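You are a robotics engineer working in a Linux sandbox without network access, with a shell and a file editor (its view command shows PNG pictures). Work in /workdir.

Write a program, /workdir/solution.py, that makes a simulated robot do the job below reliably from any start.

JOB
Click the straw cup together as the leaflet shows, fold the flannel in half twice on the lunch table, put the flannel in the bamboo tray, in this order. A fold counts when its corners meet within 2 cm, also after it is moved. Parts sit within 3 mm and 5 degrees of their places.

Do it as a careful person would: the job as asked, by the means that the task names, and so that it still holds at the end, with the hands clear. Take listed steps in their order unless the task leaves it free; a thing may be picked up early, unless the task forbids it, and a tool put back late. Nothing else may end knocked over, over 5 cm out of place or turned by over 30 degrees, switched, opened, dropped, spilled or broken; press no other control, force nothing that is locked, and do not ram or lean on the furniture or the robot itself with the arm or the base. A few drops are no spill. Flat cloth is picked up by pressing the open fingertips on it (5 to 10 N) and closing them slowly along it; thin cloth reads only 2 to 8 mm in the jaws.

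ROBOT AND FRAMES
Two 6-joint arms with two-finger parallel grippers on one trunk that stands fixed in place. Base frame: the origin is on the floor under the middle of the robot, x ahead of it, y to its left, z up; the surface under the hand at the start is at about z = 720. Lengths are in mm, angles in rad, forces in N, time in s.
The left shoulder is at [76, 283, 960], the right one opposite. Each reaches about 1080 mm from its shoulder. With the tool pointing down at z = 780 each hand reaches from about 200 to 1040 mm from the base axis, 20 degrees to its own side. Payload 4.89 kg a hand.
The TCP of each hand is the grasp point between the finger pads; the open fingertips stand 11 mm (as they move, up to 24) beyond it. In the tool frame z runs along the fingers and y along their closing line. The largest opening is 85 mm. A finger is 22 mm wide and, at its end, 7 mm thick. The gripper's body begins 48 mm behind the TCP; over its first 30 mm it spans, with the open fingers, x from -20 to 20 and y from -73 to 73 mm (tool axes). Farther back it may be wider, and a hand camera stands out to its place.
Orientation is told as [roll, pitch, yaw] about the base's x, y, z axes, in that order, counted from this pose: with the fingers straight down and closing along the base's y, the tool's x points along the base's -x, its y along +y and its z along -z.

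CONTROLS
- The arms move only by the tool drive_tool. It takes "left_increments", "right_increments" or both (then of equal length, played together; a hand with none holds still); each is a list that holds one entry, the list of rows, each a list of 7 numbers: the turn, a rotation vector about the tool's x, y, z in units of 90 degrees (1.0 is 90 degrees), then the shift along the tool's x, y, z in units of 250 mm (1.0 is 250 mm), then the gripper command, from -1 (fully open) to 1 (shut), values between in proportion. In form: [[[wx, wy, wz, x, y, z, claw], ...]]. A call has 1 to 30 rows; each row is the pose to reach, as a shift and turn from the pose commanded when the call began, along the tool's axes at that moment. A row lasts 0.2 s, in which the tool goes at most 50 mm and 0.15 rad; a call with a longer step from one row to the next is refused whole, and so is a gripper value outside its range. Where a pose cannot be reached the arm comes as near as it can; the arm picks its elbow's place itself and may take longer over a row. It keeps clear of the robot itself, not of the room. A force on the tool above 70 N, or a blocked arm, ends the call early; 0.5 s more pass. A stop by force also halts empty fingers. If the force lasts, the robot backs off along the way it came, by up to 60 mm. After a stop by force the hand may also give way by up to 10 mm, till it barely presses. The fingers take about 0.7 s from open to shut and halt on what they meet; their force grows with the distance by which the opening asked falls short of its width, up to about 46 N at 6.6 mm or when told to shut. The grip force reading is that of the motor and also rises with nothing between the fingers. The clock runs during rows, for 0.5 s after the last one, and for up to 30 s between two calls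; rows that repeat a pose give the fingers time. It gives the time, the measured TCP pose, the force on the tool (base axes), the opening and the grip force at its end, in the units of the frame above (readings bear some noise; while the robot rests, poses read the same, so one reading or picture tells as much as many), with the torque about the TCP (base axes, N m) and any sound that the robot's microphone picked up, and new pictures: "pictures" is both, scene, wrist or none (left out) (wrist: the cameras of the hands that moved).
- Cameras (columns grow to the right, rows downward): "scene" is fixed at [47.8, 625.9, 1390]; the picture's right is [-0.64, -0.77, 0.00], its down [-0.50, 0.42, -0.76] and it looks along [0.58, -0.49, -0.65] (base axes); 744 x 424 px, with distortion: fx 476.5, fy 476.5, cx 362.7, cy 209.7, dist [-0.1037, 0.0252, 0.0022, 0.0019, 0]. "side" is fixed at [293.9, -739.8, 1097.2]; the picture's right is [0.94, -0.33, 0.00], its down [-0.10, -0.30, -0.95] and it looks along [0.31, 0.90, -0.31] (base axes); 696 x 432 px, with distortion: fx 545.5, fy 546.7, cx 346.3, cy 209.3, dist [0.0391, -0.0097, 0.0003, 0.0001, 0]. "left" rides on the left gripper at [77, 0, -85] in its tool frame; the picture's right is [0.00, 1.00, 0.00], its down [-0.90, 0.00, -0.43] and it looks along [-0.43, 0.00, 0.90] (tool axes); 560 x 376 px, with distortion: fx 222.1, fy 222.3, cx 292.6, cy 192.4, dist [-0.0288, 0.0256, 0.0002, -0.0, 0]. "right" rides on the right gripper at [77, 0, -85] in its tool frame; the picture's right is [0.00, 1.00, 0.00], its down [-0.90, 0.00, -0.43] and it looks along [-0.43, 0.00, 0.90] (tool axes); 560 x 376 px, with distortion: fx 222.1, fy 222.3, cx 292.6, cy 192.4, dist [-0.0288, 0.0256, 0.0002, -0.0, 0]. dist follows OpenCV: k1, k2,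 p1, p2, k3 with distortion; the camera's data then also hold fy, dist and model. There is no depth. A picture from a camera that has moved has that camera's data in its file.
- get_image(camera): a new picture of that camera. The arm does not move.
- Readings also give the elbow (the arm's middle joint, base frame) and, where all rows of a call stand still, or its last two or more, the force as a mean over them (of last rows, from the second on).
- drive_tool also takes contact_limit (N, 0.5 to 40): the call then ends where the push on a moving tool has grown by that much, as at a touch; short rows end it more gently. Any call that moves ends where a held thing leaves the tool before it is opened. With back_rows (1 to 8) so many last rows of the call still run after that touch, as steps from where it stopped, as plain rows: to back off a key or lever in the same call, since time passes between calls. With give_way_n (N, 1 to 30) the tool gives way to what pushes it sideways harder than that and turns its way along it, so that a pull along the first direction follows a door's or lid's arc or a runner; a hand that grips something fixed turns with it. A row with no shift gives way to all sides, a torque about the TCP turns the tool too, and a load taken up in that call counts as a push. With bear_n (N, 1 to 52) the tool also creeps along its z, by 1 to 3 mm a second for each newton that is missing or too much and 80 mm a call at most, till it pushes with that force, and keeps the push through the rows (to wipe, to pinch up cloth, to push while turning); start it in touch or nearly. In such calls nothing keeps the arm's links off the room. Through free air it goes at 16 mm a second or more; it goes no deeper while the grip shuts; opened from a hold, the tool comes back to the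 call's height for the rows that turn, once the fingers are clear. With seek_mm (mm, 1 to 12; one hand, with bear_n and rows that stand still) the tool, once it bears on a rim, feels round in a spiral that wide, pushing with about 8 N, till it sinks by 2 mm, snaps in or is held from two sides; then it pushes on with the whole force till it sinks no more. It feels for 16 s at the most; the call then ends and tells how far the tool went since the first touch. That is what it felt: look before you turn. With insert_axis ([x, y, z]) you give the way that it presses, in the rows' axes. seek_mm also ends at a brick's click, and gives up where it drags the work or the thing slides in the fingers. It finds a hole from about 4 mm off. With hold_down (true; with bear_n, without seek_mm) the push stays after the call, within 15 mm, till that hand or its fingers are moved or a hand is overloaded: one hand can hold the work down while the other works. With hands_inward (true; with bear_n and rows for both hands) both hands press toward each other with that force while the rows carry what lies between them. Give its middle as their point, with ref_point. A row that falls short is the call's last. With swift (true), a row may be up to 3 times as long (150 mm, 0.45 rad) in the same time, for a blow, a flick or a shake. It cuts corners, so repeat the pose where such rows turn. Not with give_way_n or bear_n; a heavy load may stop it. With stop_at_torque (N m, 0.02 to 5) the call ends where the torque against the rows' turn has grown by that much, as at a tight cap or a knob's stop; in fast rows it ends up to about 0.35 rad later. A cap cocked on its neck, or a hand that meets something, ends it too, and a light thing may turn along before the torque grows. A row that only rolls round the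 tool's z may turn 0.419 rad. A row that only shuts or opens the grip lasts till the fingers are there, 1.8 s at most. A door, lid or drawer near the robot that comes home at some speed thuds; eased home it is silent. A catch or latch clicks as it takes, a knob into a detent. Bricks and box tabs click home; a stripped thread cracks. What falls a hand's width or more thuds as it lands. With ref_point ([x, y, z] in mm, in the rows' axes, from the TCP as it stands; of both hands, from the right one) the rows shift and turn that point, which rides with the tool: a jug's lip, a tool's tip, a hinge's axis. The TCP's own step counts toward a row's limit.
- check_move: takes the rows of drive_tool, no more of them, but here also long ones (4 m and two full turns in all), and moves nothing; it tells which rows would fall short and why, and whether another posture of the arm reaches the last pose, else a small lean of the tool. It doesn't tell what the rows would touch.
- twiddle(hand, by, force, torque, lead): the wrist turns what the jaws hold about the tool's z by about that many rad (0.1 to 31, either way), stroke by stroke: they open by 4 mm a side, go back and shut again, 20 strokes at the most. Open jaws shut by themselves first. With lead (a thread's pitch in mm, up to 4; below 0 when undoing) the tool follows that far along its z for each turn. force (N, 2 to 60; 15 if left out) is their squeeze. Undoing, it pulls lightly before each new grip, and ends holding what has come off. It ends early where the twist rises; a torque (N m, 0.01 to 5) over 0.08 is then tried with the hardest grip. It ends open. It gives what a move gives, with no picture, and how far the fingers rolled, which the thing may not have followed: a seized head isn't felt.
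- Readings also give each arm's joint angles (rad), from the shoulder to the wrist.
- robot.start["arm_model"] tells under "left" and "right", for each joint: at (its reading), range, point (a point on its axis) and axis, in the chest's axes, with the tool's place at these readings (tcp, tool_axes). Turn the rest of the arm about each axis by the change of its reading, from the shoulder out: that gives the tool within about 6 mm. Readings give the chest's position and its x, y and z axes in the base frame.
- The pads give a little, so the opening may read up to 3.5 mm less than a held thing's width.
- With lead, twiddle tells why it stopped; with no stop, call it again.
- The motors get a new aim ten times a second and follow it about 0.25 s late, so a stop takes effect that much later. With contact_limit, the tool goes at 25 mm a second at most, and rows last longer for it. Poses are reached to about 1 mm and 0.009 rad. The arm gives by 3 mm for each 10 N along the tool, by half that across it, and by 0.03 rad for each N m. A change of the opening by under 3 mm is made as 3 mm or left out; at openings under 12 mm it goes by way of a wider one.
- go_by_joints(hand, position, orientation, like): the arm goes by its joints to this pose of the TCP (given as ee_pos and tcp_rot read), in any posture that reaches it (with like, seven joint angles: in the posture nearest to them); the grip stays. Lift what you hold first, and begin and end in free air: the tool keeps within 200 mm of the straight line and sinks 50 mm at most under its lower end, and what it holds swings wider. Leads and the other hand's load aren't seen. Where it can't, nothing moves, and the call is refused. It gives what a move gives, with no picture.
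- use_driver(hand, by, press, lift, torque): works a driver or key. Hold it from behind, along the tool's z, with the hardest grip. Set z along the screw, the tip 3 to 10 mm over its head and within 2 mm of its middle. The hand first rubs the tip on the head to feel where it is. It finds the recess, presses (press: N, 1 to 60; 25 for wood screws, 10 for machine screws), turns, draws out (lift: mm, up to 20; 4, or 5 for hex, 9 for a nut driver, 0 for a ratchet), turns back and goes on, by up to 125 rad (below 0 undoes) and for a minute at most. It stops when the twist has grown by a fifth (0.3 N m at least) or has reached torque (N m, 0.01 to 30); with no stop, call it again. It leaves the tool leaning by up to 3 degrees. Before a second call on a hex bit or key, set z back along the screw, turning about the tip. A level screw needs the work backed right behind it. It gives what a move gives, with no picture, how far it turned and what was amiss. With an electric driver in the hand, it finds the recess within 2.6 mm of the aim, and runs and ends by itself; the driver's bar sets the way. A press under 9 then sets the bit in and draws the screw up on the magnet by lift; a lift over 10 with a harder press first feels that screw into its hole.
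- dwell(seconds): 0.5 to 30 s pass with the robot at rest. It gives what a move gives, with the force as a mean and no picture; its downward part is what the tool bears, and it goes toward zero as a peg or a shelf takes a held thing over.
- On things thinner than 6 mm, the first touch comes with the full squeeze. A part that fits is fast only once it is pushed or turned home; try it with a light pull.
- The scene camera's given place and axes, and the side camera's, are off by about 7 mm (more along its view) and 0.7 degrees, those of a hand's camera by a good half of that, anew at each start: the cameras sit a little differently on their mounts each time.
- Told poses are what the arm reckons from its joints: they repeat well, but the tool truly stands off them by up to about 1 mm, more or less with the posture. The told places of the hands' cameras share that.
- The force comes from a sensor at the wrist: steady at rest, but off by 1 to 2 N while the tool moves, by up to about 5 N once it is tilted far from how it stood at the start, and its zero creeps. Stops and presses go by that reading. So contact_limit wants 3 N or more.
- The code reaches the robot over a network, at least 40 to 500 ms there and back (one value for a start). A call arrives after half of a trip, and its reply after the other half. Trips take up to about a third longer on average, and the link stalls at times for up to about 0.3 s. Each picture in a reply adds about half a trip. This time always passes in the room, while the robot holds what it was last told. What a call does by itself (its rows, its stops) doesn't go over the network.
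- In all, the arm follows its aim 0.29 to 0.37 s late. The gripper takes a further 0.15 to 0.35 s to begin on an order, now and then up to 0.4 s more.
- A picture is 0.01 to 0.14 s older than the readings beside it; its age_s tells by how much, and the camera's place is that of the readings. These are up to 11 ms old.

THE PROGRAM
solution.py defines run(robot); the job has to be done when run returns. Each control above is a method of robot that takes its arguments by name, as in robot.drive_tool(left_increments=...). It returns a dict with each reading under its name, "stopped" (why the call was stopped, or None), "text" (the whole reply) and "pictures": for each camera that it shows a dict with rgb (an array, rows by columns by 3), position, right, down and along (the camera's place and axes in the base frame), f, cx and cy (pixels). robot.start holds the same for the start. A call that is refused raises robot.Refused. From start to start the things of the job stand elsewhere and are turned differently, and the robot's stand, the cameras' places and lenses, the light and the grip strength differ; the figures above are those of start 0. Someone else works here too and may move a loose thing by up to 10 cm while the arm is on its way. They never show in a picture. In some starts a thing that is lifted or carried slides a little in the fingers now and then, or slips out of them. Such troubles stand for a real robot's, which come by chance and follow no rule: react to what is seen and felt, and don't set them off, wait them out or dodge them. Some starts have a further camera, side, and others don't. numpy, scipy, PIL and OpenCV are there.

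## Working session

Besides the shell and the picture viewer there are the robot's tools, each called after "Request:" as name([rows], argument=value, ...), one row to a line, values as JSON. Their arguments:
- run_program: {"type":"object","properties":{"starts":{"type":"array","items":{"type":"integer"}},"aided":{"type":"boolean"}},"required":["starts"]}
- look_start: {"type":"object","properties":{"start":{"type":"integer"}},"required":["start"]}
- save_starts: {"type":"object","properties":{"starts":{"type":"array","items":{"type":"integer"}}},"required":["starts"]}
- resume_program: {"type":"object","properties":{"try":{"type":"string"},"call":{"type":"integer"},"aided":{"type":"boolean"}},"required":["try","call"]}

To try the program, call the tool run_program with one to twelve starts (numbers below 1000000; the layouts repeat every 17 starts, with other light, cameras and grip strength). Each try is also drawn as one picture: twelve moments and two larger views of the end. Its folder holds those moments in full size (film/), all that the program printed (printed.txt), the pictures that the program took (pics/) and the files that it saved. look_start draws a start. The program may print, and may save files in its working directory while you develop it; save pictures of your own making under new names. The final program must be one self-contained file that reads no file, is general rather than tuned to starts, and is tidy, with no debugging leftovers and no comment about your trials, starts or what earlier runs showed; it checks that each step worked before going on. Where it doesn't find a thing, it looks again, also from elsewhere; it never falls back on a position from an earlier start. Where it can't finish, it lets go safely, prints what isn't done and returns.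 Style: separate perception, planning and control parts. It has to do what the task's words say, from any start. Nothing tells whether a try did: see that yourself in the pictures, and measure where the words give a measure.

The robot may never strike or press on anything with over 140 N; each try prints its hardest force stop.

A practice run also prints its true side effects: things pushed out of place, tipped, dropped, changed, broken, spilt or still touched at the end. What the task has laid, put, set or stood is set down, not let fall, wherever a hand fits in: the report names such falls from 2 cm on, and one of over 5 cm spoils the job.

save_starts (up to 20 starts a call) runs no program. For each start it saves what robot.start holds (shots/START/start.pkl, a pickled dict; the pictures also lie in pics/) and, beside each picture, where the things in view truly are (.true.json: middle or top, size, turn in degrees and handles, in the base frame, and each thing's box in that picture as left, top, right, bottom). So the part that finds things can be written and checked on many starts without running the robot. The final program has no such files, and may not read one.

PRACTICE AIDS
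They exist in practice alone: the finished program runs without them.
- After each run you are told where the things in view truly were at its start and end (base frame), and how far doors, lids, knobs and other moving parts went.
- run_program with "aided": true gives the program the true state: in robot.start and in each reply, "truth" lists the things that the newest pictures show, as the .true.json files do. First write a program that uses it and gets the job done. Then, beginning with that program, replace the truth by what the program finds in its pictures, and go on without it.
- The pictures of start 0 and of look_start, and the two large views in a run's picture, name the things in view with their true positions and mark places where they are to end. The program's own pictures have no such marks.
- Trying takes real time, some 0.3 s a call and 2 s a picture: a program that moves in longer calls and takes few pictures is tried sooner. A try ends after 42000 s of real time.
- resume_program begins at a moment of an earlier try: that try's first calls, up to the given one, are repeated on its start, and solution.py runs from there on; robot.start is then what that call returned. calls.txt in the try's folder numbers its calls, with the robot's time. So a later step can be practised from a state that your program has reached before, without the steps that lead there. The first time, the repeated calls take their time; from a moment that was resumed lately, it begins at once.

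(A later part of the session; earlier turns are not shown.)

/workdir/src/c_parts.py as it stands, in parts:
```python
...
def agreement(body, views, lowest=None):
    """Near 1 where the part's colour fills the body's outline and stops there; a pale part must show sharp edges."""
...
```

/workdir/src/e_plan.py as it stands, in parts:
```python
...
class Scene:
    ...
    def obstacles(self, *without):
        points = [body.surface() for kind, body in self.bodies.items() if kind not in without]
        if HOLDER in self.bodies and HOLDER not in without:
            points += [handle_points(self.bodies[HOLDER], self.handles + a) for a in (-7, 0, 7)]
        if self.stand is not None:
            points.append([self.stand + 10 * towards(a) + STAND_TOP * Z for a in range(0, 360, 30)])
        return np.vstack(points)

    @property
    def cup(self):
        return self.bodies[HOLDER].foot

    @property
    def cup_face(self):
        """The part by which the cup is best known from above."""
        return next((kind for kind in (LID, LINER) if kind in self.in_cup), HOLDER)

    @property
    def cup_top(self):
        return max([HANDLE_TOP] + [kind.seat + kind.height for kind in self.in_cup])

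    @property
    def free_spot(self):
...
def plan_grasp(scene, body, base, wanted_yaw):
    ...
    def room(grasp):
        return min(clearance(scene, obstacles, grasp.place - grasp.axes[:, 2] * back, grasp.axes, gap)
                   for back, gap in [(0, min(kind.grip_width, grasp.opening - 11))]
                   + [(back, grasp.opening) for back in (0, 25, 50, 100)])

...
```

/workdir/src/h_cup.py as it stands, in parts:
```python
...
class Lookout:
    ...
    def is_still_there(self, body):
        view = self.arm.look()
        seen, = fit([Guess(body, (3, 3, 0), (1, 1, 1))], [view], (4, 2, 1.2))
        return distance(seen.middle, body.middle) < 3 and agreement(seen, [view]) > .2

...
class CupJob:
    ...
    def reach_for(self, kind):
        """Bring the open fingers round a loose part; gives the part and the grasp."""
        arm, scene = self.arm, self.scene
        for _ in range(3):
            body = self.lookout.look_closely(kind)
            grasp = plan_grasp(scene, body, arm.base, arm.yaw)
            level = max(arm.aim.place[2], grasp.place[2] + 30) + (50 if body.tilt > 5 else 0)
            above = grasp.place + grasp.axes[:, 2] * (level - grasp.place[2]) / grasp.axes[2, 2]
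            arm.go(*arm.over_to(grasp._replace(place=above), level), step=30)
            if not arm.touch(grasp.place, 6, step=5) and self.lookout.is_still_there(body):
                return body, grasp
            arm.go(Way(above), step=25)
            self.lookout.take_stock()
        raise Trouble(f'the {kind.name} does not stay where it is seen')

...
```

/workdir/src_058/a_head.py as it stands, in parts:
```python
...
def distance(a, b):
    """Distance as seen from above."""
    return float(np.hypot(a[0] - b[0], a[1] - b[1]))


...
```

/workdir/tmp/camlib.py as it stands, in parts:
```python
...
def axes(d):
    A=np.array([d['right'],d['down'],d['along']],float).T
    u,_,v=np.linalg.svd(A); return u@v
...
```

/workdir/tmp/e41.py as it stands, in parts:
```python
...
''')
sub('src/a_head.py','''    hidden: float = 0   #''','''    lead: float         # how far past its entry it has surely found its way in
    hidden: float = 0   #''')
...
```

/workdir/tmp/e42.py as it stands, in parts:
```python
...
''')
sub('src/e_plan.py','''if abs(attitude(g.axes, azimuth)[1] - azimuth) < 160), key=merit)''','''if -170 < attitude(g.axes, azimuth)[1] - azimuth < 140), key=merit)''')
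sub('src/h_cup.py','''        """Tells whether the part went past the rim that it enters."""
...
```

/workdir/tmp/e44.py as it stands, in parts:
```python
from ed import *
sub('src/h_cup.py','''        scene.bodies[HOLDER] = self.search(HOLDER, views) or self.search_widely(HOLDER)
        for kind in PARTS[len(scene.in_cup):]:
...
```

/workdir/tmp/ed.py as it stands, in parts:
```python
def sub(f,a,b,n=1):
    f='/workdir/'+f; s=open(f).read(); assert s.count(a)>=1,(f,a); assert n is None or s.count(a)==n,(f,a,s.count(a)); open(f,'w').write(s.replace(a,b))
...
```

```bash
cd /workdir/tmp; cat > e45.py <<'E'
from ed import *
sub('src/a_head.py','''    @property
    def lowest_seen(self):''','''    @property
    def way_in(self):
        """The direction in which the hand comes down on it."""
        return -Z if self.lying else -self.axis

    @property
    def lowest_seen(self):''')
sub('src/e_plan.py','grasp.place - grasp.axes[:, 2] * back, grasp.axes, gap)','grasp.place - back * body.way_in, grasp.axes, gap)')
sub('src/h_cup.py','above = grasp.place + grasp.axes[:, 2] * (level - grasp.place[2]) / grasp.axes[2, 2]','above = grasp.place + body.way_in * (level - grasp.place[2]) / body.way_in[2]')
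sub('src/h_cup.py','return distance(seen.middle, body.middle) < 3 and agreement(seen, [view]) > .2','return distance(seen.middle, body.middle) < (5 if body.lying else 3) and agreement(seen, [view]) > .2')
E
python3 e45.py; cd ..; python3 tmp/build.py dbg; cat tmp/nocup.py tmp/var.py; cat tmp/pk5.py tmp/fs2.py; ls keep; ls runs | sed 's/_.*//' | uniq -c | tr '\n' ' '
```

```text
2215 lines


_HOLD = [[649,-45],[673,-20],[623,-55],[764,-62],[733,-114],[703,-32],[713,-18],[690,-163],[749,29],[707,-201],[752,-77],[714,-121],[682,9],[603,-72],[623,-136],[709,-54]]
def _layout():
    c = _truth('holder')['centre'][:2]; d = [distance(c, h) for h in _HOLD]
    return int(np.argmin(d)) if min(d) < 5 else 16
class _Cap(BaseException): pass
_play3 = Rig._play
def _play4(s, *a, **k):
    if s.readings['time_s'] > _CAP: log('!! CAP'); raise _Cap()
    return _play3(s, *a, **k)
Rig._play = _play4
_CAP = 480
def _MAIN(robot):
    if not _T:
        globals()['_CAP'] = 1e9; return _run(robot)
    CupJob.assemble = lambda s: None
    _variant(_layout())
    try: _run(robot)
    except _Cap: pass


_CAP = 800
_PEEK = set()
def _variant(k):
    log('VAR', k)
import sys,glob,re,numpy as np
# corners in order of height on the table, in the hand's frame: outward, lateral, z; offsets from the bottom one
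for d in sorted(glob.glob(f'/workdir/runs/{sys.argv[1]}_start*')):
    if len(sys.argv)>2 and d.split('start')[1] not in sys.argv[2:]: continue
    L=open(d+'/log.txt').read().split('\n'); print(d[-3:]); i=[k for k,l in enumerate(L) if l.startswith('>> put_in_tray')][0]
    C=np.array(eval(re.search(r'\[\[.*?\]\]',[l for l in L[:i] if 'CLOTH seen' in l][-1])[0])); top=np.argmax(C[:,2]); bot=np.argmin(C[:,2])
    idx={(0,1):[0,3,2,1],(1,0):[1,2,3,0],(0,3):[0,1,2,3],(3,0):[3,2,1,0],(1,2):[1,0,3,2],(2,1):[2,3,0,1],(2,3):[2,1,0,3],(3,2):[3,0,1,2]}.get((bot,top),np.argsort(C[:,2]))
    g='';P=np.zeros(3);yaw=0;ln='';hd=135
    for l in L[i-4:]:
        if re.match(r'   [\d.]+ l n',l): P=np.array(eval(re.search(r'> (\[.*?\])',l)[1])); g=re.search(r' g([\d.]+/[\d.]+)',l)[1]; yaw=float(re.search(r' y(-?\d+)',l)[1]); ln=re.search(r' l(\d+) ',l)[1]
        if l.startswith('<< observe'): h=float(re.search(r'hd (\S+)',l)[1])+45
        if l.startswith('   CLOTH'):
            C=np.array(eval(re.search(r'\[\[.*?\]\]',l)[0]))[idx]; c=np.r_[eval(re.search(r' c (\[.*?\])',l)[1]),0]
            if 'seen' in l: a=np.degrees(np.arctan2(*(C.mean(0)-c)[1::-1])); a=np.radians(a+(h-a+45)%90-45)
            elif not g: continue
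            else: a=np.radians(yaw+90)
            R=np.array([[np.cos(a),np.sin(a),0],[np.sin(a),-np.cos(a),0],[0,0,1]]).T; f=lambda v:' '.join(f'{x:4.0f}' for x in v)
            print(f"  {l.split()[1]} g{g:10} z{P[2]:4.0f} y{yaw:4.0f} l{ln:2} B {f((C[0]-P*[1,1,0])@R)} | "+' | '.join(f((k-C[0])@R) for k in C[1:]),'| c',f(((c-C[0])@R)[:2]),'max',l.split('max')[1])
import sys,glob,re,numpy as np
for d in sorted(glob.glob(f'/workdir/runs/{sys.argv[1]}_start*')):
    L=open(d+'/log.txt').read().split('SIDEVIEW')[0].split('\n'); out=[]; stage=None; prev=''; var=''
    for l in L:
        if l.startswith('VAR'): var=re.sub(r"[{}' ]|FIRST_FOLD_|CORNER_","",l[4:])
        m=re.match(r'>> (spread|lay_out|fold_once|tuck_in|fold_again|put_in_tray)',l)
        if l.startswith('>> pinch') and stage=='tuck_in': m=[0,'fold_again']
        elif l.startswith('>> fold_again') and '>> tuck_in' in L: m=None
        if l.startswith('>> slide') and stage=='fold_once': out.append('SLIDE')
        if m: stage=m[1].replace('lay_out','spread'); out.append('\n   '+stage[:6]+':'); first=True
        if not stage: continue
        if l.startswith('<< feel'): out.append('f'+'/'.join(f'{float(x):.0f}' for x in re.findall(r'-?\d+\.\d+',l)))
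        if l.startswith('<< pinch'): out.append('g'+re.search(r' g([\d.]+)/',prev)[1])
        if l.startswith('!! ') and not l.startswith('!! pinch'): out.append('!!'+l.split(':')[-1][-22:])
        if re.match(r'   [\d.]+ [lr] n',l): prev=l
        if l.startswith('<< observe'): obs=l
        if l.startswith('   CLOTH seen'):
            C=np.array(eval(re.search(r'\[\[.*?\]\]',l)[0])); top=re.search(r'top ([\d.]+)',l)[1]; op=re.search(r'open ([\d.]+)',l)[1]
            sides=re.search(r'sides (\[.*?\]) rag (\d+)',obs); s=str([int(x) for x in eval(sides[1])]).replace(' ','')+'r'+sides[2]
            if stage=='spread':
                c0=C.mean(0); idx=[int(np.argmax((C-c0)@d)) for d in ([1,1,0],[1,-1,0],[-1,-1,0],[-1,1,0])]
                if int(sys.argv[1])<23: idx=idx[::-1]
            else: C=C[idx]
            if stage=='spread' or float(op)>.8: out.append(f'({op} y{C[:,1].mean():.0f} t{top[:-2]}'+(f' {s}' if float(op)>.8 else '')+')')
            elif stage in('fold_once','tuck_in'): out.append(f'z{C[0,2]:.0f},{C[1,2]:.0f} g{C[3,0]-C[0,0]:.0f},{C[2,0]-C[1,0]:.0f} s{C[0,1]-C[3,1]:.0f},{C[1,1]-C[2,1]:.0f} t{top[:-2]} {s}')
            elif stage=='put_in_tray' and first and int(sys.argv[1])<24: first=False
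            else:
                c=np.array(eval(re.search(r' c (\[.*?\])',l)[1])); n=C[:,:2].mean(0)-c; a=np.arctan2(n[1],n[0])-np.radians(135)
                D=(C[[0,1,2],:2]-C[3,:2])@np.array([[np.cos(a),-np.sin(a)],[np.sin(a),np.cos(a)]])*[-1,1]
                out.append(f"MAX {l.split('max ')[1]} {str(D.round().astype(int).tolist()).replace(' ','')} z{str(C[[3,0,1,2],2].astype(int).tolist()).replace(' ','')} t{top[:-2]} {s}")
    print(d.split('/')[-1],var,' '.join(out))
039_start323
039_start324
039_start325
039_start326
039_start328
039_start329
039_start334
039_start335
039_start336
039_start337
039_start338
039_start339
      1 002       1 003       4 004       8 005      12 006       1 007      12 008      12 009      12 010      12 011      12 012      12 013      12 014       1 015       3 016      10 017      12 018       4 019      12 020      12 021       1 022      12 023      12 024      12 025       1 026      12 027      12 028      12 029      12 030      12 031      12 032      12 033      12 034      12 035      12 036      12 037      12 038      12 039      12 040      12 041      12 042      12 043      12 044       1 045       1 046       1 047       1 048       1 049       1 050       1 051      12 052      12 053      12 054      12 055       2 056       1 057      12 058      12 059 
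```

```bash
cd /workdir; for b in 041 042 043 044 052 053 054; do echo "#### $b"; python3 tmp/fs2.py $b 2>&1 | grep -v "spread:" | sed 's/ f[0-9/-]*//g; s/\[[0-9,]*\]r[0-9]*//g' | tr -d '\n' | sed 's/0[45][0-9]_start/\n/g' | sed 's/   */ /g' | cut -c1-260; echo; done; diff src_044/f_clothplan.py src/f_clothplan.py | wc -l; diff src_044/i_flannel.py src/i_flannel.py | wc -l
```

```text
#### 041

352 12 old_o: g2.4 z22,13 g-4,5 s-7,36 t31 old_a: g6.6 MAX 7 [[-1,-5],[-6,-5],[-1,-7]] z[3,17,21,31] t43 put_in: g11.5 MAX 198 [[-91,175],[-91,175],[-79,166]] z[10,8,18,16] t35 !!nel hangs over the rim
353 13 old_o: SLIDE (1.0 y12 t14 ) g2.7 z14,12 g3,10 s1,33 t29 old_a: g7.0 MAX 13 [[4,2],[3,8],[5,-4]] z[3,9,17,31] t35 put_in: g12.9 MAX 20 [[-1,2],[-7,6],[2,-12]] z[8,18,22,20] t38 
354 14 old_o: g3.5 z17,15 g2,11 s-11,40 t42 old_a: g6.8 MAX 15 [[3,-10],[3,5],[0,-9]] z[3,8,14,32] t42 put_in: g12.0 MAX 20 [[-1,-4],[-10,3],[1,-14]] z[8,14,18,30] t43 
355 15 old_o: g3.6 z18,12 g6,12 s-5,39 t32 old_a: g6.4 MAX 9 [[7,-2],[9,0],[5,-4]] z[3,8,16,33] t36 put_in: g11.6 MAX 14 [[14,0],[9,4],[9,-10]] z[8,11,17,27] t41 
356 16 old_o: g2.4 z15,14 g5,5 s-8,30 t26 old_a: g6.9 MAX 8 [[7,-5],[7,3],[5,-1]] z[3,7,13,32] t37 put_in: g11.1 MAX 19 [[2,-5],[-6,8],[3,-9]] z[8,14,16,21] t39 
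357 0 old_o: g2.7 z18,17 g2,5 s-7,41 t40 old_a: g6.3 MAX 19 [[5,-6],[12,-15],[5,-8]] z[3,9,14,32] t39 put_in: g13.2 MAX 17 [[0,0],[-4,-5],[-16,-6]] z[8,14,20,31] t41 
358 1 old_o: g4.0 z18,14 g6,13 s-5,37 t28 old_a: g6.8 MAX 15 [[7,-2],[15,0],[3,2]] z[3,7,12,32] t38 put_in: g12.3 MAX 16 [[-4,1],[-13,9],[-13,-4]] z[8,14,18,29] t39 
359 2 old_o: g2.4 z25,12 g-5,11 s-5,37 t31 old_a: g6.4 MAX 6 [[3,0],[4,-1],[-1,-4]] z[3,11,17,34] t40 put_in: g11.6 MAX 19 [[-14,-12],[-4,4],[-1,-4]] z[8,12,22,33] t40 
360 3 old_o: g2.4 z14,12 g2,6 s-2,29 t30 old_a: g7.2 MAX 14 [[3,-1],[1,11],[7,-1]] z[3,9,14,27] t34 put_in: g10.8 MAX 21 [[-3,2],[-15,14],[-8,-4]] z[8,13,17,25] t35 
361 4 old_o: g3.6 z16,16 g-2,5 s-3,34 t29 old_a: g6.5 MAX 10 [[0,-2],[1,-5],[1,-10]] z[3,9,19,32] t34 put_in: g11.5 MAX 15 [[-3,4],[-3,0],[3,-10]] z[8,13,19,27] t33 
362 5 old_o: SLIDE (1.0 y69 t9 ) g3.6 z22,14 g-2,5 s-5,35 t29 old_a: g6.3 MAX 10 [[0,-3],[-3,-4],[1,-10]] z[3,20,25,40] t40 put_in: g11.7 MAX 19 [[-2,9],[-12,9],[1,-5]] z[8,18,21,27] t39 
363 6 old_o: SLIDE (1.0 y63 t13 ) g2.9 z19,14 g-2,8 s3,46 t38 old_a: g6.8 MAX 24 [[0,4],[9,-19],[-2,-1]] z[3,11,14,32] t40 put_in: g13.7 MAX 21 [[-6,6],[2,-14],[-1,-2]] z[8,11,21,28] t45 

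#### 042

365 8B old_o: SLIDE (1.0 y108 t11 ) g3.5 z14,13 g2,4 s-6,32 t29 old_a: g6.8 MAX 7 [[3,-6],[1,-3],[1,1]] z[3,9,14,32] t37 put_in: g11.2 MAX 14 [[-2,-1],[-14,-2],[-9,-3]] z[8,14,20,31] t41 
366 9C old_o: SLIDE (0.99 y-86 t12 ) g3.6 z15,19 g3,5 s-5,37 t25 old_a: g6.4 MAX 13 [[4,-4],[7,-11],[3,-10]] z[3,9,16,32] t40 put_in: g8.4 MAX 22 [[17,14],[16,5],[14,10]] z[8,13,19,26] t44 
367 10B old_o: g2.5 z23,15 g-3,16 s-8,36 t36 old_a: g7.6 MAX 21 [[3,-5],[14,-16],[-1,-4]] z[3,15,14,32] t43 put_in: g9.2 MAX 22 [[0,-5],[7,-21],[0,-6]] z[3,14,13,22] t43 g10.4 MAX 27 [[-1,-8],[5,-27],[-8,-9]] z[7,16,14,19] t44 g10.9 MAX 25 [[0,-3],[3,-24],[-9,
368 11C old_o: g3.6 z18,21 g1,4 s-9,32 t29 old_a: g6.8 MAX 9 [[4,-8],[3,-1],[0,-1]] z[3,8,14,33] t46 put_in: g8.4 MAX 14 [[0,13],[0,14],[2,8]] z[8,13,20,29] t34 
369 12B old_o: SLIDE (1.0 y112 t10 ) g2.6 z25,12 g-5,6 s-3,35 t37 old_a: g6.7 MAX 8 [[1,2],[3,-5],[-1,-5]] z[3,16,20,34] t37 put_in: g9.6 MAX 15 [[0,2],[1,-13],[0,-7]] z[3,15,18,27] t38 g11.2 MAX 19 [[-6,4],[-14,-9],[-17,-8]] z[8,18,23,33] t42 
370 13C old_o: g2.3 z18,13 g4,10 s-5,38 t26 old_a: g6.3 MAX 10 [[6,-3],[10,3],[2,6]] z[3,8,14,33] t37 put_in: g7.6 MAX 11 [[5,-4],[9,5],[5,7]] z[3,8,14,24] t35 g7.6 MAX 10 [[3,0],[8,7],[2,5]] z[3,9,14,24] t36 g7.6 MAX 21 [[-1,14],[-4,21],[-2,5]] z[8,14,19,29] 
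371 14B old_o: g2.8 z19,13 g-1,10 s-10,38 t33 old_a: g6.5 MAX 18 [[2,-8],[11,-15],[0,-3]] z[3,9,14,32] t41 put_in: g10.5 MAX 24 [[-1,-7],[3,-24],[-1,-14]] z[8,14,19,31] t44 
372 15C old_o: g4.1 z15,13 g1,11 s-4,35 t33 old_a: g6.8 MAX 11 [[2,-3],[6,7],[-2,2]] z[3,8,13,35] t48 put_in: g7.7 MAX 10 [[0,1],[3,7],[-3,10]] z[3,9,14,25] t47 g7.7 MAX 9 [[-2,3],[0,8],[-4,9]] z[3,8,14,24] t45 g8.0 MAX 25 [[16,14],[16,20],[11,18]] z[8,11,16,2
373 16B old_o: g2.5 z16,13 g5,8 s-2,29 t29 old_a: g7.6 MAX 12 [[7,1],[11,6],[7,-5]] z[3,9,16,33] t36 put_in: g10.1 MAX 11 [[6,3],[7,8],[7,-2]] z[3,10,16,23] t32 g9.7 MAX 13 [[4,5],[4,9],[4,-4]] z[3,10,15,24] t33 g10.4 MAX 207 [[-88,185],[-86,188],[-76,165]] z[
374 0B old_o: g2.9 z14,12 g4,11 s-7,36 t32 old_a: g7.2 MAX 10 [[6,-7],[10,-1],[2,-1]] z[3,9,15,34] t43 put_in: g9.9 MAX 10 [[1,-6],[2,-10],[-3,-3]] z[3,8,14,25] t42 g10.7 MAX 19 [[-1,-7],[-13,-14],[-14,-10]] z[8,14,20,28] t42 
375 1C old_o: g3.5 z15,12 g2,10 s1,35 t29 old_a: g6.6 MAX 9 [[4,1],[8,5],[1,1]] z[3,9,16,34] t38 put_in: g8.0 MAX 14 [[-3,12],[-2,14],[-2,6]] z[8,14,21,33] t36 
377 3C old_o: g2.4 z16,16 g0,9 s1,38 t29 old_a: g6.4 MAX 7 [[2,2],[2,1],[1,-5]] z[3,9,19,31] t33 put_in: g8.3 MAX 21 [[0,21],[-1,21],[0,8]] z[8,9,18,29] t33 

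#### 043

376 2L old_o: g3.7 z23,13 g-3,7 s-5,33 t29 old_a: g6.4 MAX 7 [[3,0],[7,-1],[3,-5]] z[3,10,16,33] t37 put_in: g12.0 MAX 17 [[-3,-1],[-1,4],[5,-12]] z[8,14,19,24] t35 
378 4L old_o: g2.4 z19,13 g5,5 s-3,30 t31 old_a: g7.7 MAX 9 [[6,0],[7,6],[8,-3]] z[3,8,14,30] t34 put_in: g8.8 MAX 20 [[4,4],[1,13],[13,-3]] z[3,8,12,23] t34 g11.2 MAX 22 [[3,10],[-5,13],[7,-5]] z[8,12,17,22] t34 
379 5M old_o: SLIDE (1.0 y68 t12 ) g2.3 z21,15 g-2,0 s-5,34 t37 old_a: g6.8 MAX 7 [[2,-2],[-2,-1],[0,5]] z[3,10,15,28] t36 put_in: g9.9 MAX 113 [[-35,108],[-40,103],[-22,87]] z[8,8,14,12] t38 !!nel hangs over the rim
380 6L old_o: g2.5 z14,14 g2,3 s-2,33 t28 old_a: g6.7 MAX 10 [[3,-2],[-1,-2],[2,-10]] z[3,9,16,30] t35 put_in: g12.0 MAX 18 [[3,6],[-2,6],[7,-10]] z[8,13,19,28] t34 
382 8L old_o: SLIDE (1.0 y122 t10 ) g2.6 z15,15 g0,5 s-7,32 t41 old_a: g6.7 MAX 13 [[2,-8],[5,-7],[0,5]] z[3,9,14,31] t44 put_in: g11.5 MAX 16 [[1,-8],[-3,-16],[-2,-5]] z[8,14,20,25] t47 
383 9M old_o: g2.4 z16,15 g0,5 s-1,34 t27 old_a: g6.4 MAX 4 [[2,-1],[0,-1],[-2,-3]] z[3,9,18,33] t42 put_in: g10.4 MAX 10 [[-2,6],[-2,10],[-3,0]] z[8,12,17,30] t44 
384 10L old_o: SLIDE (1.0 y11 t10 ) g3.6 z21,13 g-3,9 s-3,33 t27 old_a: g6.0 MAX 12 [[1,1],[5,8],[0,-3]] z[3,10,15,33] t37 put_in: g10.8 MAX 18 [[7,10],[4,18],[8,5]] z[8,15,20,24] t37 
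385 11M old_o: SLIDE (0.99 y-28 t9 ) g3.5 z20,20 g-4,5 s-5,34 t26 old_a: g6.4 MAX 7 [[-2,-3],[4,-6],[0,-6]] z[3,9,15,32] t40 put_in: g11.2 MAX 12 [[-3,6],[-2,3],[1,-5]] z[8,13,19,27] t40 
386 12L old_o: SLIDE (1.0 y110 t11 ) g4.0 z24,13 g-4,6 s-1,29 t29 old_a: g7.6 MAX 17 [[1,5],[2,17],[0,3]] z[3,9,12,33] t37 put_in: g10.8 MAX 20 [[3,6],[4,20],[8,1]] z[8,15,15,34] t40 
387 13M old_o: g2.8 z17,16 g0,10 s-1,39 t30 old_a: g7.1 MAX 9 [[2,0],[7,-7],[3,-4]] z[3,9,15,34] t41 put_in: g12.7 MAX 8 [[-1,1],[0,-7],[1,-6]] z[8,14,19,25] t44 
388 14L old_o: SLIDE (1.0 y-38 t12 ) g3.6 z23,15 g-5,3 s-2,32 t34 old_a: g7.2 MAX 7 [[-1,3],[-2,-3],[-3,1]] z[3,11,16,33] t41 put_in: g12.0 MAX 18 [[14,3],[11,-7],[17,-6]] z[8,14,21,25] t45 
389 15M old_o: SLIDE (1.0 y64 t10 ) g3.5 z17,17 g0,12 s2,28 t24 old_a: g7.9 MAX 10 [[2,2],[10,3],[1,1]] z[3,9,15,34] t43 put_in: g10.8 MAX 7 [[-6,3],[0,-1],[-5,5]] z[8,13,17,29] t43 

#### 044

390 16M old_o: g2.3 z15,13 g3,4 s-8,28 t32 old_a: g6.7 MAX 9 [[5,-8],[3,0],[0,0]] z[3,8,13,31] t38 put_in: g11.9 MAX 6 [[2,-2],[-1,-2],[4,-4]] z[8,13,19,23] t42 
391 0M old_o: SLIDE (1.0 y74 t10 ) g3.5 z15,15 g0,4 s-6,30 t32 old_a: g6.3 MAX 5 [[1,-5],[2,-3],[-1,-2]] z[3,9,15,33] t40 put_in: g11.9 MAX 11 [[0,4],[7,2],[10,0]] z[8,13,18,23] t42 
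392 1M old_o: SLIDE (1.0 y60 t11 ) g3.6 z14,14 g0,8 s4,32 t27 old_a: g6.5 MAX 11 [[2,4],[6,9],[3,0]] z[3,9,15,33] t36 put_in: g12.0 MAX 15 [[0,7],[-8,13],[-3,-1]] z[8,14,16,24] t36 
393 2M old_o: g3.6 z21,12 g0,10 s-6,32 t27 old_a: g6.4 MAX 16 [[6,0],[2,14],[5,-2]] z[3,9,8,30] t37 put_in: g10.8 MAX 49 [[34,25],[29,40],[39,9]] z[8,9,8,11] t39 
394 3M old_o: g2.3 z15,17 g2,-5 s-8,30 t38 old_a: g7.5 MAX 12 [[2,-7],[-1,-12],[2,-8]] z[3,9,15,33] t41 put_in: g11.7 MAX 16 [[-3,-3],[-15,-5],[-3,-9]] z[8,14,20,20] t38 
395 4M old_o: SLIDE (1.0 y-39 t14 ) g3.6 z16,21 g-1,0 s1,31 t30 old_a: g6.9 MAX 7 [[1,2],[-1,7],[4,2]] z[3,9,14,28] t38 put_in: g13.2 MAX 22 [[-1,4],[-10,16],[2,-2]] z[8,13,14,21] t42 
396 5M old_o: g3.6 z25,14 g-9,4 s3,39 t31 old_a: g6.8 MAX 7 [[-3,6],[-5,4],[-4,0]] z[3,16,21,32] t35 put_in: g12.3 MAX 17 [[-6,12],[-7,3],[-2,-4]] z[8,8,23,24] t37 
397 6M old_o: SLIDE (0.99 y64 t12 ) g2.4 z16,19 g1,6 s-2,42 t40 old_a: g6.3 MAX 12 [[2,-2],[5,-11],[1,0]] z[3,9,14,29] t46 put_in: g11.1 MAX 18 [[0,4],[-1,-14],[0,-7]] z[8,15,21,26] t48 
398 7M old_o: g2.8 z13,14 g-3,6 s-2,26 t24 old_a: g6.4 MAX 8 [[-3,-1],[4,-4],[-4,-4]] z[3,11,16,23] t35 put_in: g10.4 MAX 26 [[-4,24],[8,1],[10,3]] z[8,8,13,24] t44 
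399 8M old_o: g3.2 z15,17 g4,1 s-8,33 t30 old_a: g7.1 MAX 8 [[4,-7],[2,0],[6,-1]] z[3,9,14,31] t37 put_in: g9.2 MAX 19 [[7,1],[2,14],[15,1]] z[3,8,12,18] t37 g9.7 MAX 20 [[5,-4],[0,11],[14,-2]] z[3,7,10,16] t37 g9.7 MAX 35 [[-1,16],[-3,25],[14,-6]] z[8,9,12,15
400 9M old_o: SLIDE (1.0 y-76 t10 ) g2.4 z14,17 g1,3 s-9,31 t32 old_a: g6.7 MAX 12 [[2,-7],[-1,4],[0,5]] z[3,9,15,31] t38 put_in: g11.3 MAX 9 [[-3,-1],[-8,4],[-4,1]] z[8,14,17,25] t43 
401 10M old_o: SLIDE (1.0 y12 t11 ) g2.3 z25,13 g-4,8 s-4,29 t28 old_a: g7.2 MAX 16 [[3,2],[5,10],[3,-7]] z[3,9,13,32] t37 put_in: g9.9 MAX 20 [[7,4],[3,12],[14,-5]] z[3,9,13,22] t34 g11.8 MAX 26 [[1,8],[-3,11],[8,-13]] z[8,14,18,17] t37 

#### 052

402 11M old_o: g3.5 z14,14 g4,4 s-6,27 t27 old_a: g6.6 MAX 15 [[4,-5],[4,10],[1,5]] z[3,7,8,31] t40 put_in: MAX 14 [[5,-5],[5,9],[2,5]] z[0,6,6,30] t38 MAX 15 [[6,-6],[8,9],[14,3]] z[8,12,12,27] t45 
403 12M old_o: SLIDE (1.0 y114 t9 ) g2.4 z22,19 g-3,5 s-3,33 t29 old_a: g6.5 MAX 12 [[1,0],[5,-12],[2,-8]] z[3,16,17,34] t45 put_in: MAX 13 [[1,-2],[5,-12],[4,-6]] z[-1,17,16,31] t45 MAX 13 [[-1,0],[5,-11],[5,-6]] z[8,21,21,28] t42 
404 13M old_o: g3.6 z16,14 g2,6 s-1,30 t27 old_a: g6.8 MAX 9 [[4,0],[7,6],[6,3]] z[3,9,14,32] t37 put_in: MAX 10 [[3,1],[7,7],[6,3]] z[1,7,12,30] t36 MAX 20 [[11,-1],[14,9],[20,0]] z[8,13,18,28] t42 
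405 14M old_o: g2.4 z17,22 g-1,2 s0,35 t39 old_a: g6.4 MAX 8 [[-1,1],[3,-3],[-4,1]] z[3,9,14,33] t39 put_in: MAX 7 [[-1,1],[4,-2],[-3,1]] z[-1,7,13,32] t38 MAX 10 [[3,0],[8,-4],[9,-4]] z[8,14,20,33] t41 
406 15M old_o: g2.4 z12,15 g1,-4 s-1,28 t25 old_a: g7.7 MAX 12 [[1,-1],[-8,7],[-1,7]] z[3,9,14,30] t45 put_in: MAX 13 [[1,-1],[-9,7],[0,5]] z[2,8,14,30] t43 MAX 18 [[3,-2],[-7,10],[9,0]] z[8,14,18,21] t39 
407 16M old_o: g3.7 z15,13 g2,5 s-2,32 t31 old_a: g7.8 MAX 9 [[4,0],[1,8],[3,1]] z[3,9,14,29] t35 put_in: MAX 9 [[4,0],[2,8],[4,1]] z[-1,7,13,28] t34 MAX 17 [[8,-6],[4,9],[17,-3]] z[8,14,17,25] t38 
408 0M old_o: SLIDE (1.0 y77 t15 ) g2.5 z17,17 g0,3 s-2,29 t30 old_a: g6.8 MAX 9 [[2,-1],[3,8],[6,3]] z[3,9,14,28] t33 put_in: MAX 10 [[2,-1],[2,9],[6,3]] z[0,6,11,26] t32 !! not reach thelannel MAX 10 [[2,-1],[2,9],[6,3]] z[0,6,11,26] t32 !!ht hand does not r
409 1M old_o: SLIDE (1.0 y74 t9 ) g3.9 z16,22 g-1,4 s-3,37 t27 old_a: g6.8 MAX 13 [[0,-3],[5,-13],[-5,-4]] z[3,11,15,34] t36 put_in: MAX 13 [[1,-3],[6,-11],[-3,-3]] z[-1,9,13,31] t35 MAX 20 [[3,-2],[17,-11],[12,-6]] z[8,13,18,38] t40 
410 2M old_o: g2.5 z24,11 g-1,9 s-7,29 t28 old_a: g6.5 MAX 9 [[7,0],[7,5],[3,-1]] z[3,9,15,33] t37 put_in: MAX 10 [[6,1],[8,6],[6,0]] z[-1,8,14,31] t36 MAX 15 [[9,-2],[12,6],[15,-3]] z[8,14,19,28] t37 
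411 3M old_o: g2.3 z19,19 g-3,-2 s-4,32 t24 old_a: g6.5 MAX 5 [[-2,-2],[-1,-2],[1,2]] z[3,9,14,31] t42 put_in: MAX 5 [[-1,-2],[0,-1],[2,2]] z[1,7,13,30] t42 MAX 15 [[0,-1],[2,0],[15,-1]] z[8,14,19,24] t48 
412 4M old_o: g3.1 z18,18 g0,0 s-9,35 t26 old_a: g6.6 MAX 8 [[2,-8],[-1,-5],[1,-4]] z[3,9,15,31] t36 put_in: MAX 9 [[3,-8],[0,-5],[4,-3]] z[-1,7,13,30] t36 MAX 15 [[4,-4],[7,-4],[13,-6]] z[8,13,19,25] t43 
415 7M old_o: g2.8 z9,23 g0,4 s-1,33 t28 old_a: g7.2 MAX 13 [[2,-1],[11,-8],[7,-7]] z[3,8,7,20] t37 put_in: MAX 16 [[6,4],[15,-4],[12,-3]] z[-14,0,3,18] t38 MAX 25 [[7,1],[20,-16],[21,-14]] z[8,13,13,28] t45 

#### 053

413 525 old_o: g2.4 z22,17 g-6,2 s-4,38 t38 old_a: g6.5 MAX 7 [[-1,-2],[-7,-3],[-4,-3]] z[3,14,18,31] t36 put_in: MAX 6 [[0,-3],[-5,-3],[-1,-3]] z[-1,12,17,28] t35 MAX 13 [[1,-2],[-1,-3],[10,-9]] z[8,15,21,26] t42 
414 69 old_o: g2.3 z18,20 g-2,-2 s-7,36 t32 old_a: g6.8 MAX 8 [[0,-5],[-5,-3],[-5,1]] z[3,9,15,32] t42 put_in: MAX 9 [[0,-6],[-5,-3],[-6,1]] z[0,7,14,31] t42 MAX 8 [[1,-4],[-1,-2],[6,-1]] z[8,14,20,27] t47 
416 825 old_o: g2.4 z17,15 g-1,2 s-2,31 t29 old_a: g7.2 MAX 6 [[0,-1],[-6,0],[-4,-5]] z[3,9,15,32] t34 put_in: MAX 6 [[1,-2],[-5,0],[-2,-6]] z[0,7,14,31] t33 MAX 12 [[3,-2],[-5,2],[5,-5]] z[8,14,19,26] t43 
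417 99 old_o: g2.2 z14,13 g3,8 s-1,31 t26 old_a: g7.0 MAX 13 [[5,0],[4,13],[-1,9]] z[3,8,12,33] t43 put_in: MAX 15 [[5,1],[4,14],[-1,11]] z[1,7,10,32] t42 MAX 16 [[6,-4],[6,12],[10,10]] z[8,11,13,28] t42 
418 102 old_o: g2.8 z24,12 g-4,12 s-3,30 t29 old_a: g7.2 MAX 17 [[2,2],[-4,17],[-12,11]] z[3,11,10,28] t33 put_in: MAX 17 [[2,2],[-3,17],[-10,11]] z[0,9,8,27] t33 MAX 16 [[3,0],[-1,16],[0,9]] z[8,14,12,29] t40 
419 1125 old_o: g2.4 z14,12 g3,7 s-6,28 t29 old_a: g6.8 MAX 14 [[3,-4],[0,10],[1,-4]] z[3,8,13,30] t37 put_in: MAX 15 [[4,-4],[1,11],[1,-3]] z[1,8,13,30] t37 MAX 22 [[5,-6],[0,16],[9,0]] z[8,13,17,28] t39 
420 129 old_o: SLIDE (1.0 y113 t11 ) g2.3 z22,17 g-3,5 s-1,33 t26 old_a: g6.4 MAX 6 [[0,2],[-4,3],[-5,-3]] z[3,17,21,33] t39 put_in: MAX 6 [[0,3],[-3,2],[-3,-3]] z[0,15,20,31] t39 MAX 12 [[4,4],[2,5],[4,-7]] z[8,16,22,35] t39 
421 132 old_o: g2.3 z13,13 g0,3 s-3,33 t27 old_a: g6.8 MAX 11 [[0,-3],[-6,2],[-6,5]] z[3,9,14,33] t40 put_in: MAX 10 [[2,-3],[-4,1],[-5,5]] z[1,8,14,32] t39 MAX 13 [[5,-5],[1,-2],[13,1]] z[8,14,19,27] t42 
422 1425 old_o: g3.5 z14,14 g1,5 s-3,28 t30 old_a: g6.4 MAX 12 [[3,-3],[0,9],[1,-2]] z[3,8,8,30] t36 put_in: MAX 12 [[3,-1],[0,10],[1,-1]] z[1,8,8,29] t36 MAX 16 [[4,-3],[-1,11],[9,-1]] z[8,13,10,28] t41 
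425 09 old_o: SLIDE (1.0 y76 t10 ) g3.6 z17,20 g-3,7 s-5,36 t33 old_a: g7.2 MAX 14 [[-1,-5],[5,-8],[-7,-2]] z[3,9,13,33] t39 put_in: MAX 13 [[-1,-4],[6,-7],[-5,1]] z[-2,6,11,29] t39 MAX 15 [[-1,-4],[11,-9],[8,2]] z[8,14,18,28] t45 
427 225 old_o: SLIDE (1.0 y12 t11 ) g2.3 z23,15 g-5,6 s1,35 t38 old_a: g6.8 MAX 8 [[0,4],[-3,-2],[-5,-2]] z[3,16,19,34] t36 put_in: MAX 6 [[-1,4],[-2,-3],[-4,-2]] z[-2,15,18,32] t35 MAX 14 [[3,2],[6,-3],[5,-12]] z[8,17,21,40] t40 
432 72 old_o: g6.0 z16,24 g-2,16 s4,34 t31 old_a: g6.8 MAX 19 [[0,3],[0,19],[-12,5]] z[3,8,6,34] t46 put_in: MAX 18 [[-1,4],[-2,18],[-11,5]] z[2,7,4,34] t46 MAX 20 [[4,3],[4,20],[3,7]] z[8,13,11,33] t41 

#### 054

423 15 old_o: g2.4 z15,13 g-1,3 s-6,39 t33 old_a: g6.7 MAX 9 [[0,-6],[-5,-8],[-5,0]] z[3,9,15,23] t46 put_in: MAX 9 [[0,-6],[-5,-8],[-4,0]] z[-1,8,14,21] t46 MAX 15 [[2,-3],[-9,-12],[-5,-4]] z[8,15,20,27] t47 
424 16 old_o: g2.4 z18,14 g1,9 s-2,34 t26 old_a: g6.8 MAX 11 [[3,0],[0,11],[-5,4]] z[3,9,12,35] t39 put_in: MAX 12 [[3,-1],[0,11],[-3,4]] z[0,6,11,33] t38 MAX 16 [[7,-3],[5,13],[7,7]] z[8,13,15,30] t41 
426 1 old_o: g2.4 z16,15 g3,6 s-5,37 t37 old_a: g6.8 MAX 9 [[4,-4],[1,-7],[-4,-6]] z[3,9,16,34] t36 put_in: MAX 9 [[4,-3],[1,-7],[-4,-6]] z[0,8,15,33] t35 MAX 13 [[8,-3],[7,-10],[8,-10]] z[8,15,20,30] t40 
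428 3 old_o: g3.6 z15,18 g1,-2 s-7,36 t39 old_a: g6.7 MAX 10 [[2,-6],[-6,-8],[-4,-2]] z[3,9,15,33] t41 put_in: MAX 9 [[2,-6],[-6,-7],[-3,-1]] z[1,8,14,32] t40 MAX 11 [[2,-7],[-7,-6],[4,-4]] z[8,14,21,23] t46 
429 4 old_o: g3.6 z19,18 g-4,2 s-7,39 t33 old_a: g6.4 MAX 17 [[-1,-6],[1,-17],[-6,-6]] z[3,10,15,32] t39 put_in: MAX 16 [[-1,-5],[2,-16],[-5,-5]] z[-4,9,14,30] t38 MAX 17 [[1,-3],[2,-16],[1,-5]] z[8,16,20,30] t43 
430 5 old_o: SLIDE (1.0 y68 t9 ) g3.7 z25,12 g-4,8 s-3,31 t30 old_a: g6.9 MAX 11 [[2,2],[-2,4],[-9,1]] z[3,12,17,33] t37 put_in: MAX 9 [[3,1],[0,4],[-6,0]] z[-1,11,16,31] t35 MAX 5 [[4,1],[3,4],[2,-1]] z[8,15,21,27] t39 
431 6 old_o: g2.3 z14,14 g0,7 s-6,33 t25 old_a: g6.3 MAX 13 [[1,-5],[0,8],[-5,1]] z[3,8,11,36] t39 put_in: MAX 13 [[2,-5],[1,8],[-4,1]] z[0,7,9,35] t39 MAX 15 [[5,-8],[3,7],[5,3]] z[8,14,16,30] t43 
433 8 old_o: SLIDE (1.0 y110 t12 ) g2.9 z16,19 g-2,5 s2,35 t33 old_a: g6.8 MAX 8 [[-1,2],[-7,3],[-8,-1]] z[3,9,19,31] t34 put_in: MAX 7 [[0,1],[-6,3],[-6,0]] z[-2,6,17,28] t33 MAX 8 [[4,0],[1,3],[0,-5]] z[8,14,21,35] t38 
434 9 old_o: g3.7 z14,14 g3,9 s-3,33 t29 old_a: g7.5 MAX 9 [[4,-4],[6,3],[-3,1]] z[3,8,14,34] t44 put_in: MAX 8 [[4,-3],[5,4],[-2,2]] z[-1,7,13,33] t44 MAX 10 [[7,-7],[9,-1],[10,-1]] z[8,13,21,29] t45 
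435 10 old_o: SLIDE (1.0 y12 t9 ) g3.5 z23,15 g-6,3 s-1,32 t29 old_a: g7.7 MAX 14 [[-3,1],[-13,7],[-10,-1]] z[3,19,18,29] t34 put_in: MAX 13 [[-1,2],[-11,8],[-8,0]] z[-4,15,16,26] t32 MAX 16 [[-1,6],[-10,12],[-2,1]] z[8,21,20,26] t37 
437 12 old_o: g2.8 z24,26 g-22,-3 s2,50 t31 old_a: g6.8 MAX 23 [[-19,1],[-6,-15],[-10,7]] z[3,19,14,32] t37 put_in: MAX 22 [[-18,1],[-5,-15],[-10,6]] z[-1,19,13,31] t36 MAX 26 [[-15,2],[3,-18],[3,3]] z[8,18,14,27] t40 
449 7 old_o: g3.1 z16,17 g3,10 s0,28 t28 old_a: g7.8 MAX 12 [[4,-1],[8,3],[-4,1]] z[3,8,13,30] t37 put_in: MAX 11 [[4,0],[8,3],[-3,1]] z[-3,4,8,29] t37 MAX 16 [[7,-4],[16,0],[9,-4]] z[8,12,16,27] t42 

96
93
```

```bash
cd /workdir; for b in 043 044 052 053 054 055; do echo $b $(ls runs/${b}_*/pics/*.png 2>/dev/null | wc -l); done; grep -n "fold_once" -A48 runs/054_start429/log.txt | cut -c1-210 | head -120
```

```text
043 458
044 326
052 499
053 513
054 332
055 763
129:>> fold_once
130->> keep_to_the_strip
131->> pinch . 11
132-   168.3 l n10 [816.9, 83.1, 57.1] > [817.5, 83.2, 58.2] y-48 l5 F[-0.6, -0.7, -0.1] g46.5/0.1  
133-   168.3 r n10 [820.6, -195.3, 57.1] > [820.3, -196.3, 56.9] y39 l5 F[0.1, -0.5, 0.2] g46.5/0.1  
134->> feel_heights left .
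135-   169.4 l n2 [816.9, 83.1, 41.1] > [817.9, 83.2, 42.3] y-48 l5 F[-0.4, 0.1, -0.2] g46.5/0.1  
136-   171.5 l n12 [816.9, 83.1, 6.1] > [818.1, 83.3, 27.9] y-48 l4 F[-0.8, -0.2, 2.2] g46.5/0.1 3.5 stopped in row 8 (left hand): the force on the tool changed by as much as w 
137-   172.8 l n3 [821.2, 87.1, 34.5] > [820.4, 87.7, 34.2] y-48 l13 F[-0.2, 0.0, -0.5] g46.5/0.0  
138-   174.2 l n12 [821.2, 87.1, -0.5] > [821.0, 87.8, 27.7] y-48 l13 F[-0.7, -0.3, 0.4] g46.5/0.2 3.5 stopped in row 4 (left hand): the force on the tool changed by as much as w 
139-<< feel_heights  (4.85, 0.09)
140->> feel_heights right .
141-   175.3 r n2 [820.6, -195.3, 41.1] > [820.3, -196.3, 40.0] y39 l4 F[-0.3, -0.1, 0.0] g46.5/0.1  
142-   177.3 r n12 [820.6, -195.3, 6.1] > [820.5, -196.5, 27.6] y39 l4 F[0.1, -0.7, 1.9] g46.5/0.1 3.5 stopped in row 7 (right hand): the force on the tool changed by as much as  
143-   178.6 r n3 [824.3, -199.9, 34.2] > [823.7, -200.3, 34.0] y39 l13 F[-1.1, 0.3, -0.4] g46.5/0.0  
144-   180.1 r n12 [824.3, -199.9, -0.8] > [823.8, -200.3, 26.9] y39 l13 F[-1.1, 0.9, 1.1] g46.5/0.0 3.5 stopped in row 5 (right hand): the force on the tool changed by as much as  
145-<< feel_heights  (4.55, -0.71)
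146-   202.3 l n30 [804.7, 72.1, 24.3] > [806.5, 72.8, 26.8] y-48 l7 F[1.0, 0.8, 5.3] g3.6/9.8  
147-   202.3 r n30 [810.2, -182.5, 24.0] > [811.4, -182.3, 26.6] y39 l7 F[-0.3, -1.8, 5.6] g3.6/6.5  
148-   203.4 l n2 [804.7, 72.1, 24.3] > [806.4, 72.8, 26.8] y-48 l7 F[0.7, 1.2, 5.5] g3.6/10.0  
149-   203.4 r n2 [810.2, -182.5, 24.0] > [811.4, -182.3, 26.5] y39 l7 F[0.1, -1.8, 5.7] g3.6/6.7  
150-   204.5 l n2 [804.7, 72.1, 39.3] > [805.0, 71.8, 38.6] y-48 l7 F[-0.3, -0.2, -0.2] g3.6/9.7  
151-   204.5 r n2 [810.2, -182.5, 39.0] > [810.3, -181.6, 38.4] y39 l7 F[-0.8, -0.3, -0.7] g3.6/6.0  
152-<< pinch  4.85
153-   209.2 l n20 [552.2, 75.9, 43.9] > [552.2, 75.5, 43.8] y-138 l12 F[0.1, -0.2, 0.1] g3.1/8.6  
154-   209.2 r n20 [554.1, -147.8, 43.9] > [553.9, -146.8, 45.0] y129 l12 F[-0.2, -0.8, -0.2] g3.1/5.7  
155-   214.9 l n23 [517.5, 114.1, 124.7] > [517.6, 114.4, 124.1] y-138 l12 F[-0.4, -0.3, -0.1] g46.5/0.1  
156-   214.9 r n23 [514.1, -180.3, 124.7] > [514.5, -179.8, 126.6] y129 l12 F[-0.5, -1.2, -0.9] g46.5/0.0  
157->> lies_neatly 1
158->> observe right [542.0, 76.1, 0.0] 5 330
159-   220.0 l n22 [647.0, 274.1, 250.0] > [647.3, 274.8, 249.7] y0 l0 F[-0.6, -0.3, -0.4] g85.1/0.1  
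160-   224.9 r n21 [606.4, 76.1, 235.1] > [606.2, 75.7, 234.3] y0 l8 F[-0.7, -0.5, -0.4] g85.1/0.0 wrist  
161-<< find_flannel . Patch(whole True area 0.508 c [605.0, -52.0] hd 1.1 sides [296.0, 143.0, 301.0, 148.0] rag 10 corners [[525.0, 96.0], [536.0, -199.0], [679.0, -201.0], [673.0, 99.0]] tips [[532.2, 93.3], 
162-<< observe  Patch(whole True area 0.508 c [605.0, -52.0] hd 1.1 sides [296.0, 143.0, 301.0, 148.0] rag 10 corners [[525.0, 96.0], [536.0, -199.0], [679.0, -201.0], [673.0, 99.0]] tips [[532.2, 93.3], [540.0
163-   CLOTH seen [[530.0, 97.0, 3.0], [537.0, -196.0, 4.0], [535.0, -157.0, 18.0], [534.0, 90.0, 19.0]] open 0.52 top 33.0 c [605.0, -47.0] max 293
164-<< lies_neatly  True
165->> fold_again
166-   228.7 r n15 [617.0, -485.9, 260.0] > [617.3, -486.0, 259.7] y-0 l0 F[-0.8, 0.1, -0.4] g85.1/0.0  
167->> pinch . 11
168-   232.2 l n14 [570.0, -176.2, 55.7] > [569.7, -176.2, 55.0] y0 l0 F[-0.5, -0.4, 0.0] g64.4/0.0  
169->> feel_heights left .
170-   233.3 l n2 [570.0, -176.2, 39.7] > [570.3, -176.0, 39.7] y0 l0 F[-0.2, -0.7, 0.3] g64.4/0.0  
171-   235.4 l n12 [570.0, -176.2, 4.7] > [570.3, -176.1, 25.2] y-0 l0 F[-0.6, -0.1, 1.8] g64.4/1.0 3.5 stopped in row 7 (left hand): the force on the tool changed by as much as w 
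172-   236.4 l n2 [570.0, -179.4, 31.5] > [569.9, -179.4, 31.0] y0 l13 F[0.1, -0.3, 0.2] g64.4/0.1  
173-   237.9 l n12 [570.0, -179.4, -3.5] > [570.0, -179.4, 25.6] y0 l13 F[-0.8, -0.4, 0.6] g64.4/0.1 3.5 stopped in row 5 (left hand): the force on the tool changed by as much as w 
174-<< feel_heights  (7.51, -0.42)
175-   253.8 l n30 [570.0, -157.0, 26.0] > [569.8, -158.1, 28.3] y0 l7 F[0.9, -1.8, 5.5] g19.3/0.4  
176-   257.7 l n13 [570.0, -151.1, 26.8] > [569.9, -152.5, 31.1] y0 l7 F[0.6, -2.8, 8.0] g7.3/39.6  
177-   258.8 l n2 [570.0, -151.1, 41.8] > [569.3, -151.2, 41.7] y0 l7 F[-1.0, -0.2, -0.4] g6.4/39.5  
```

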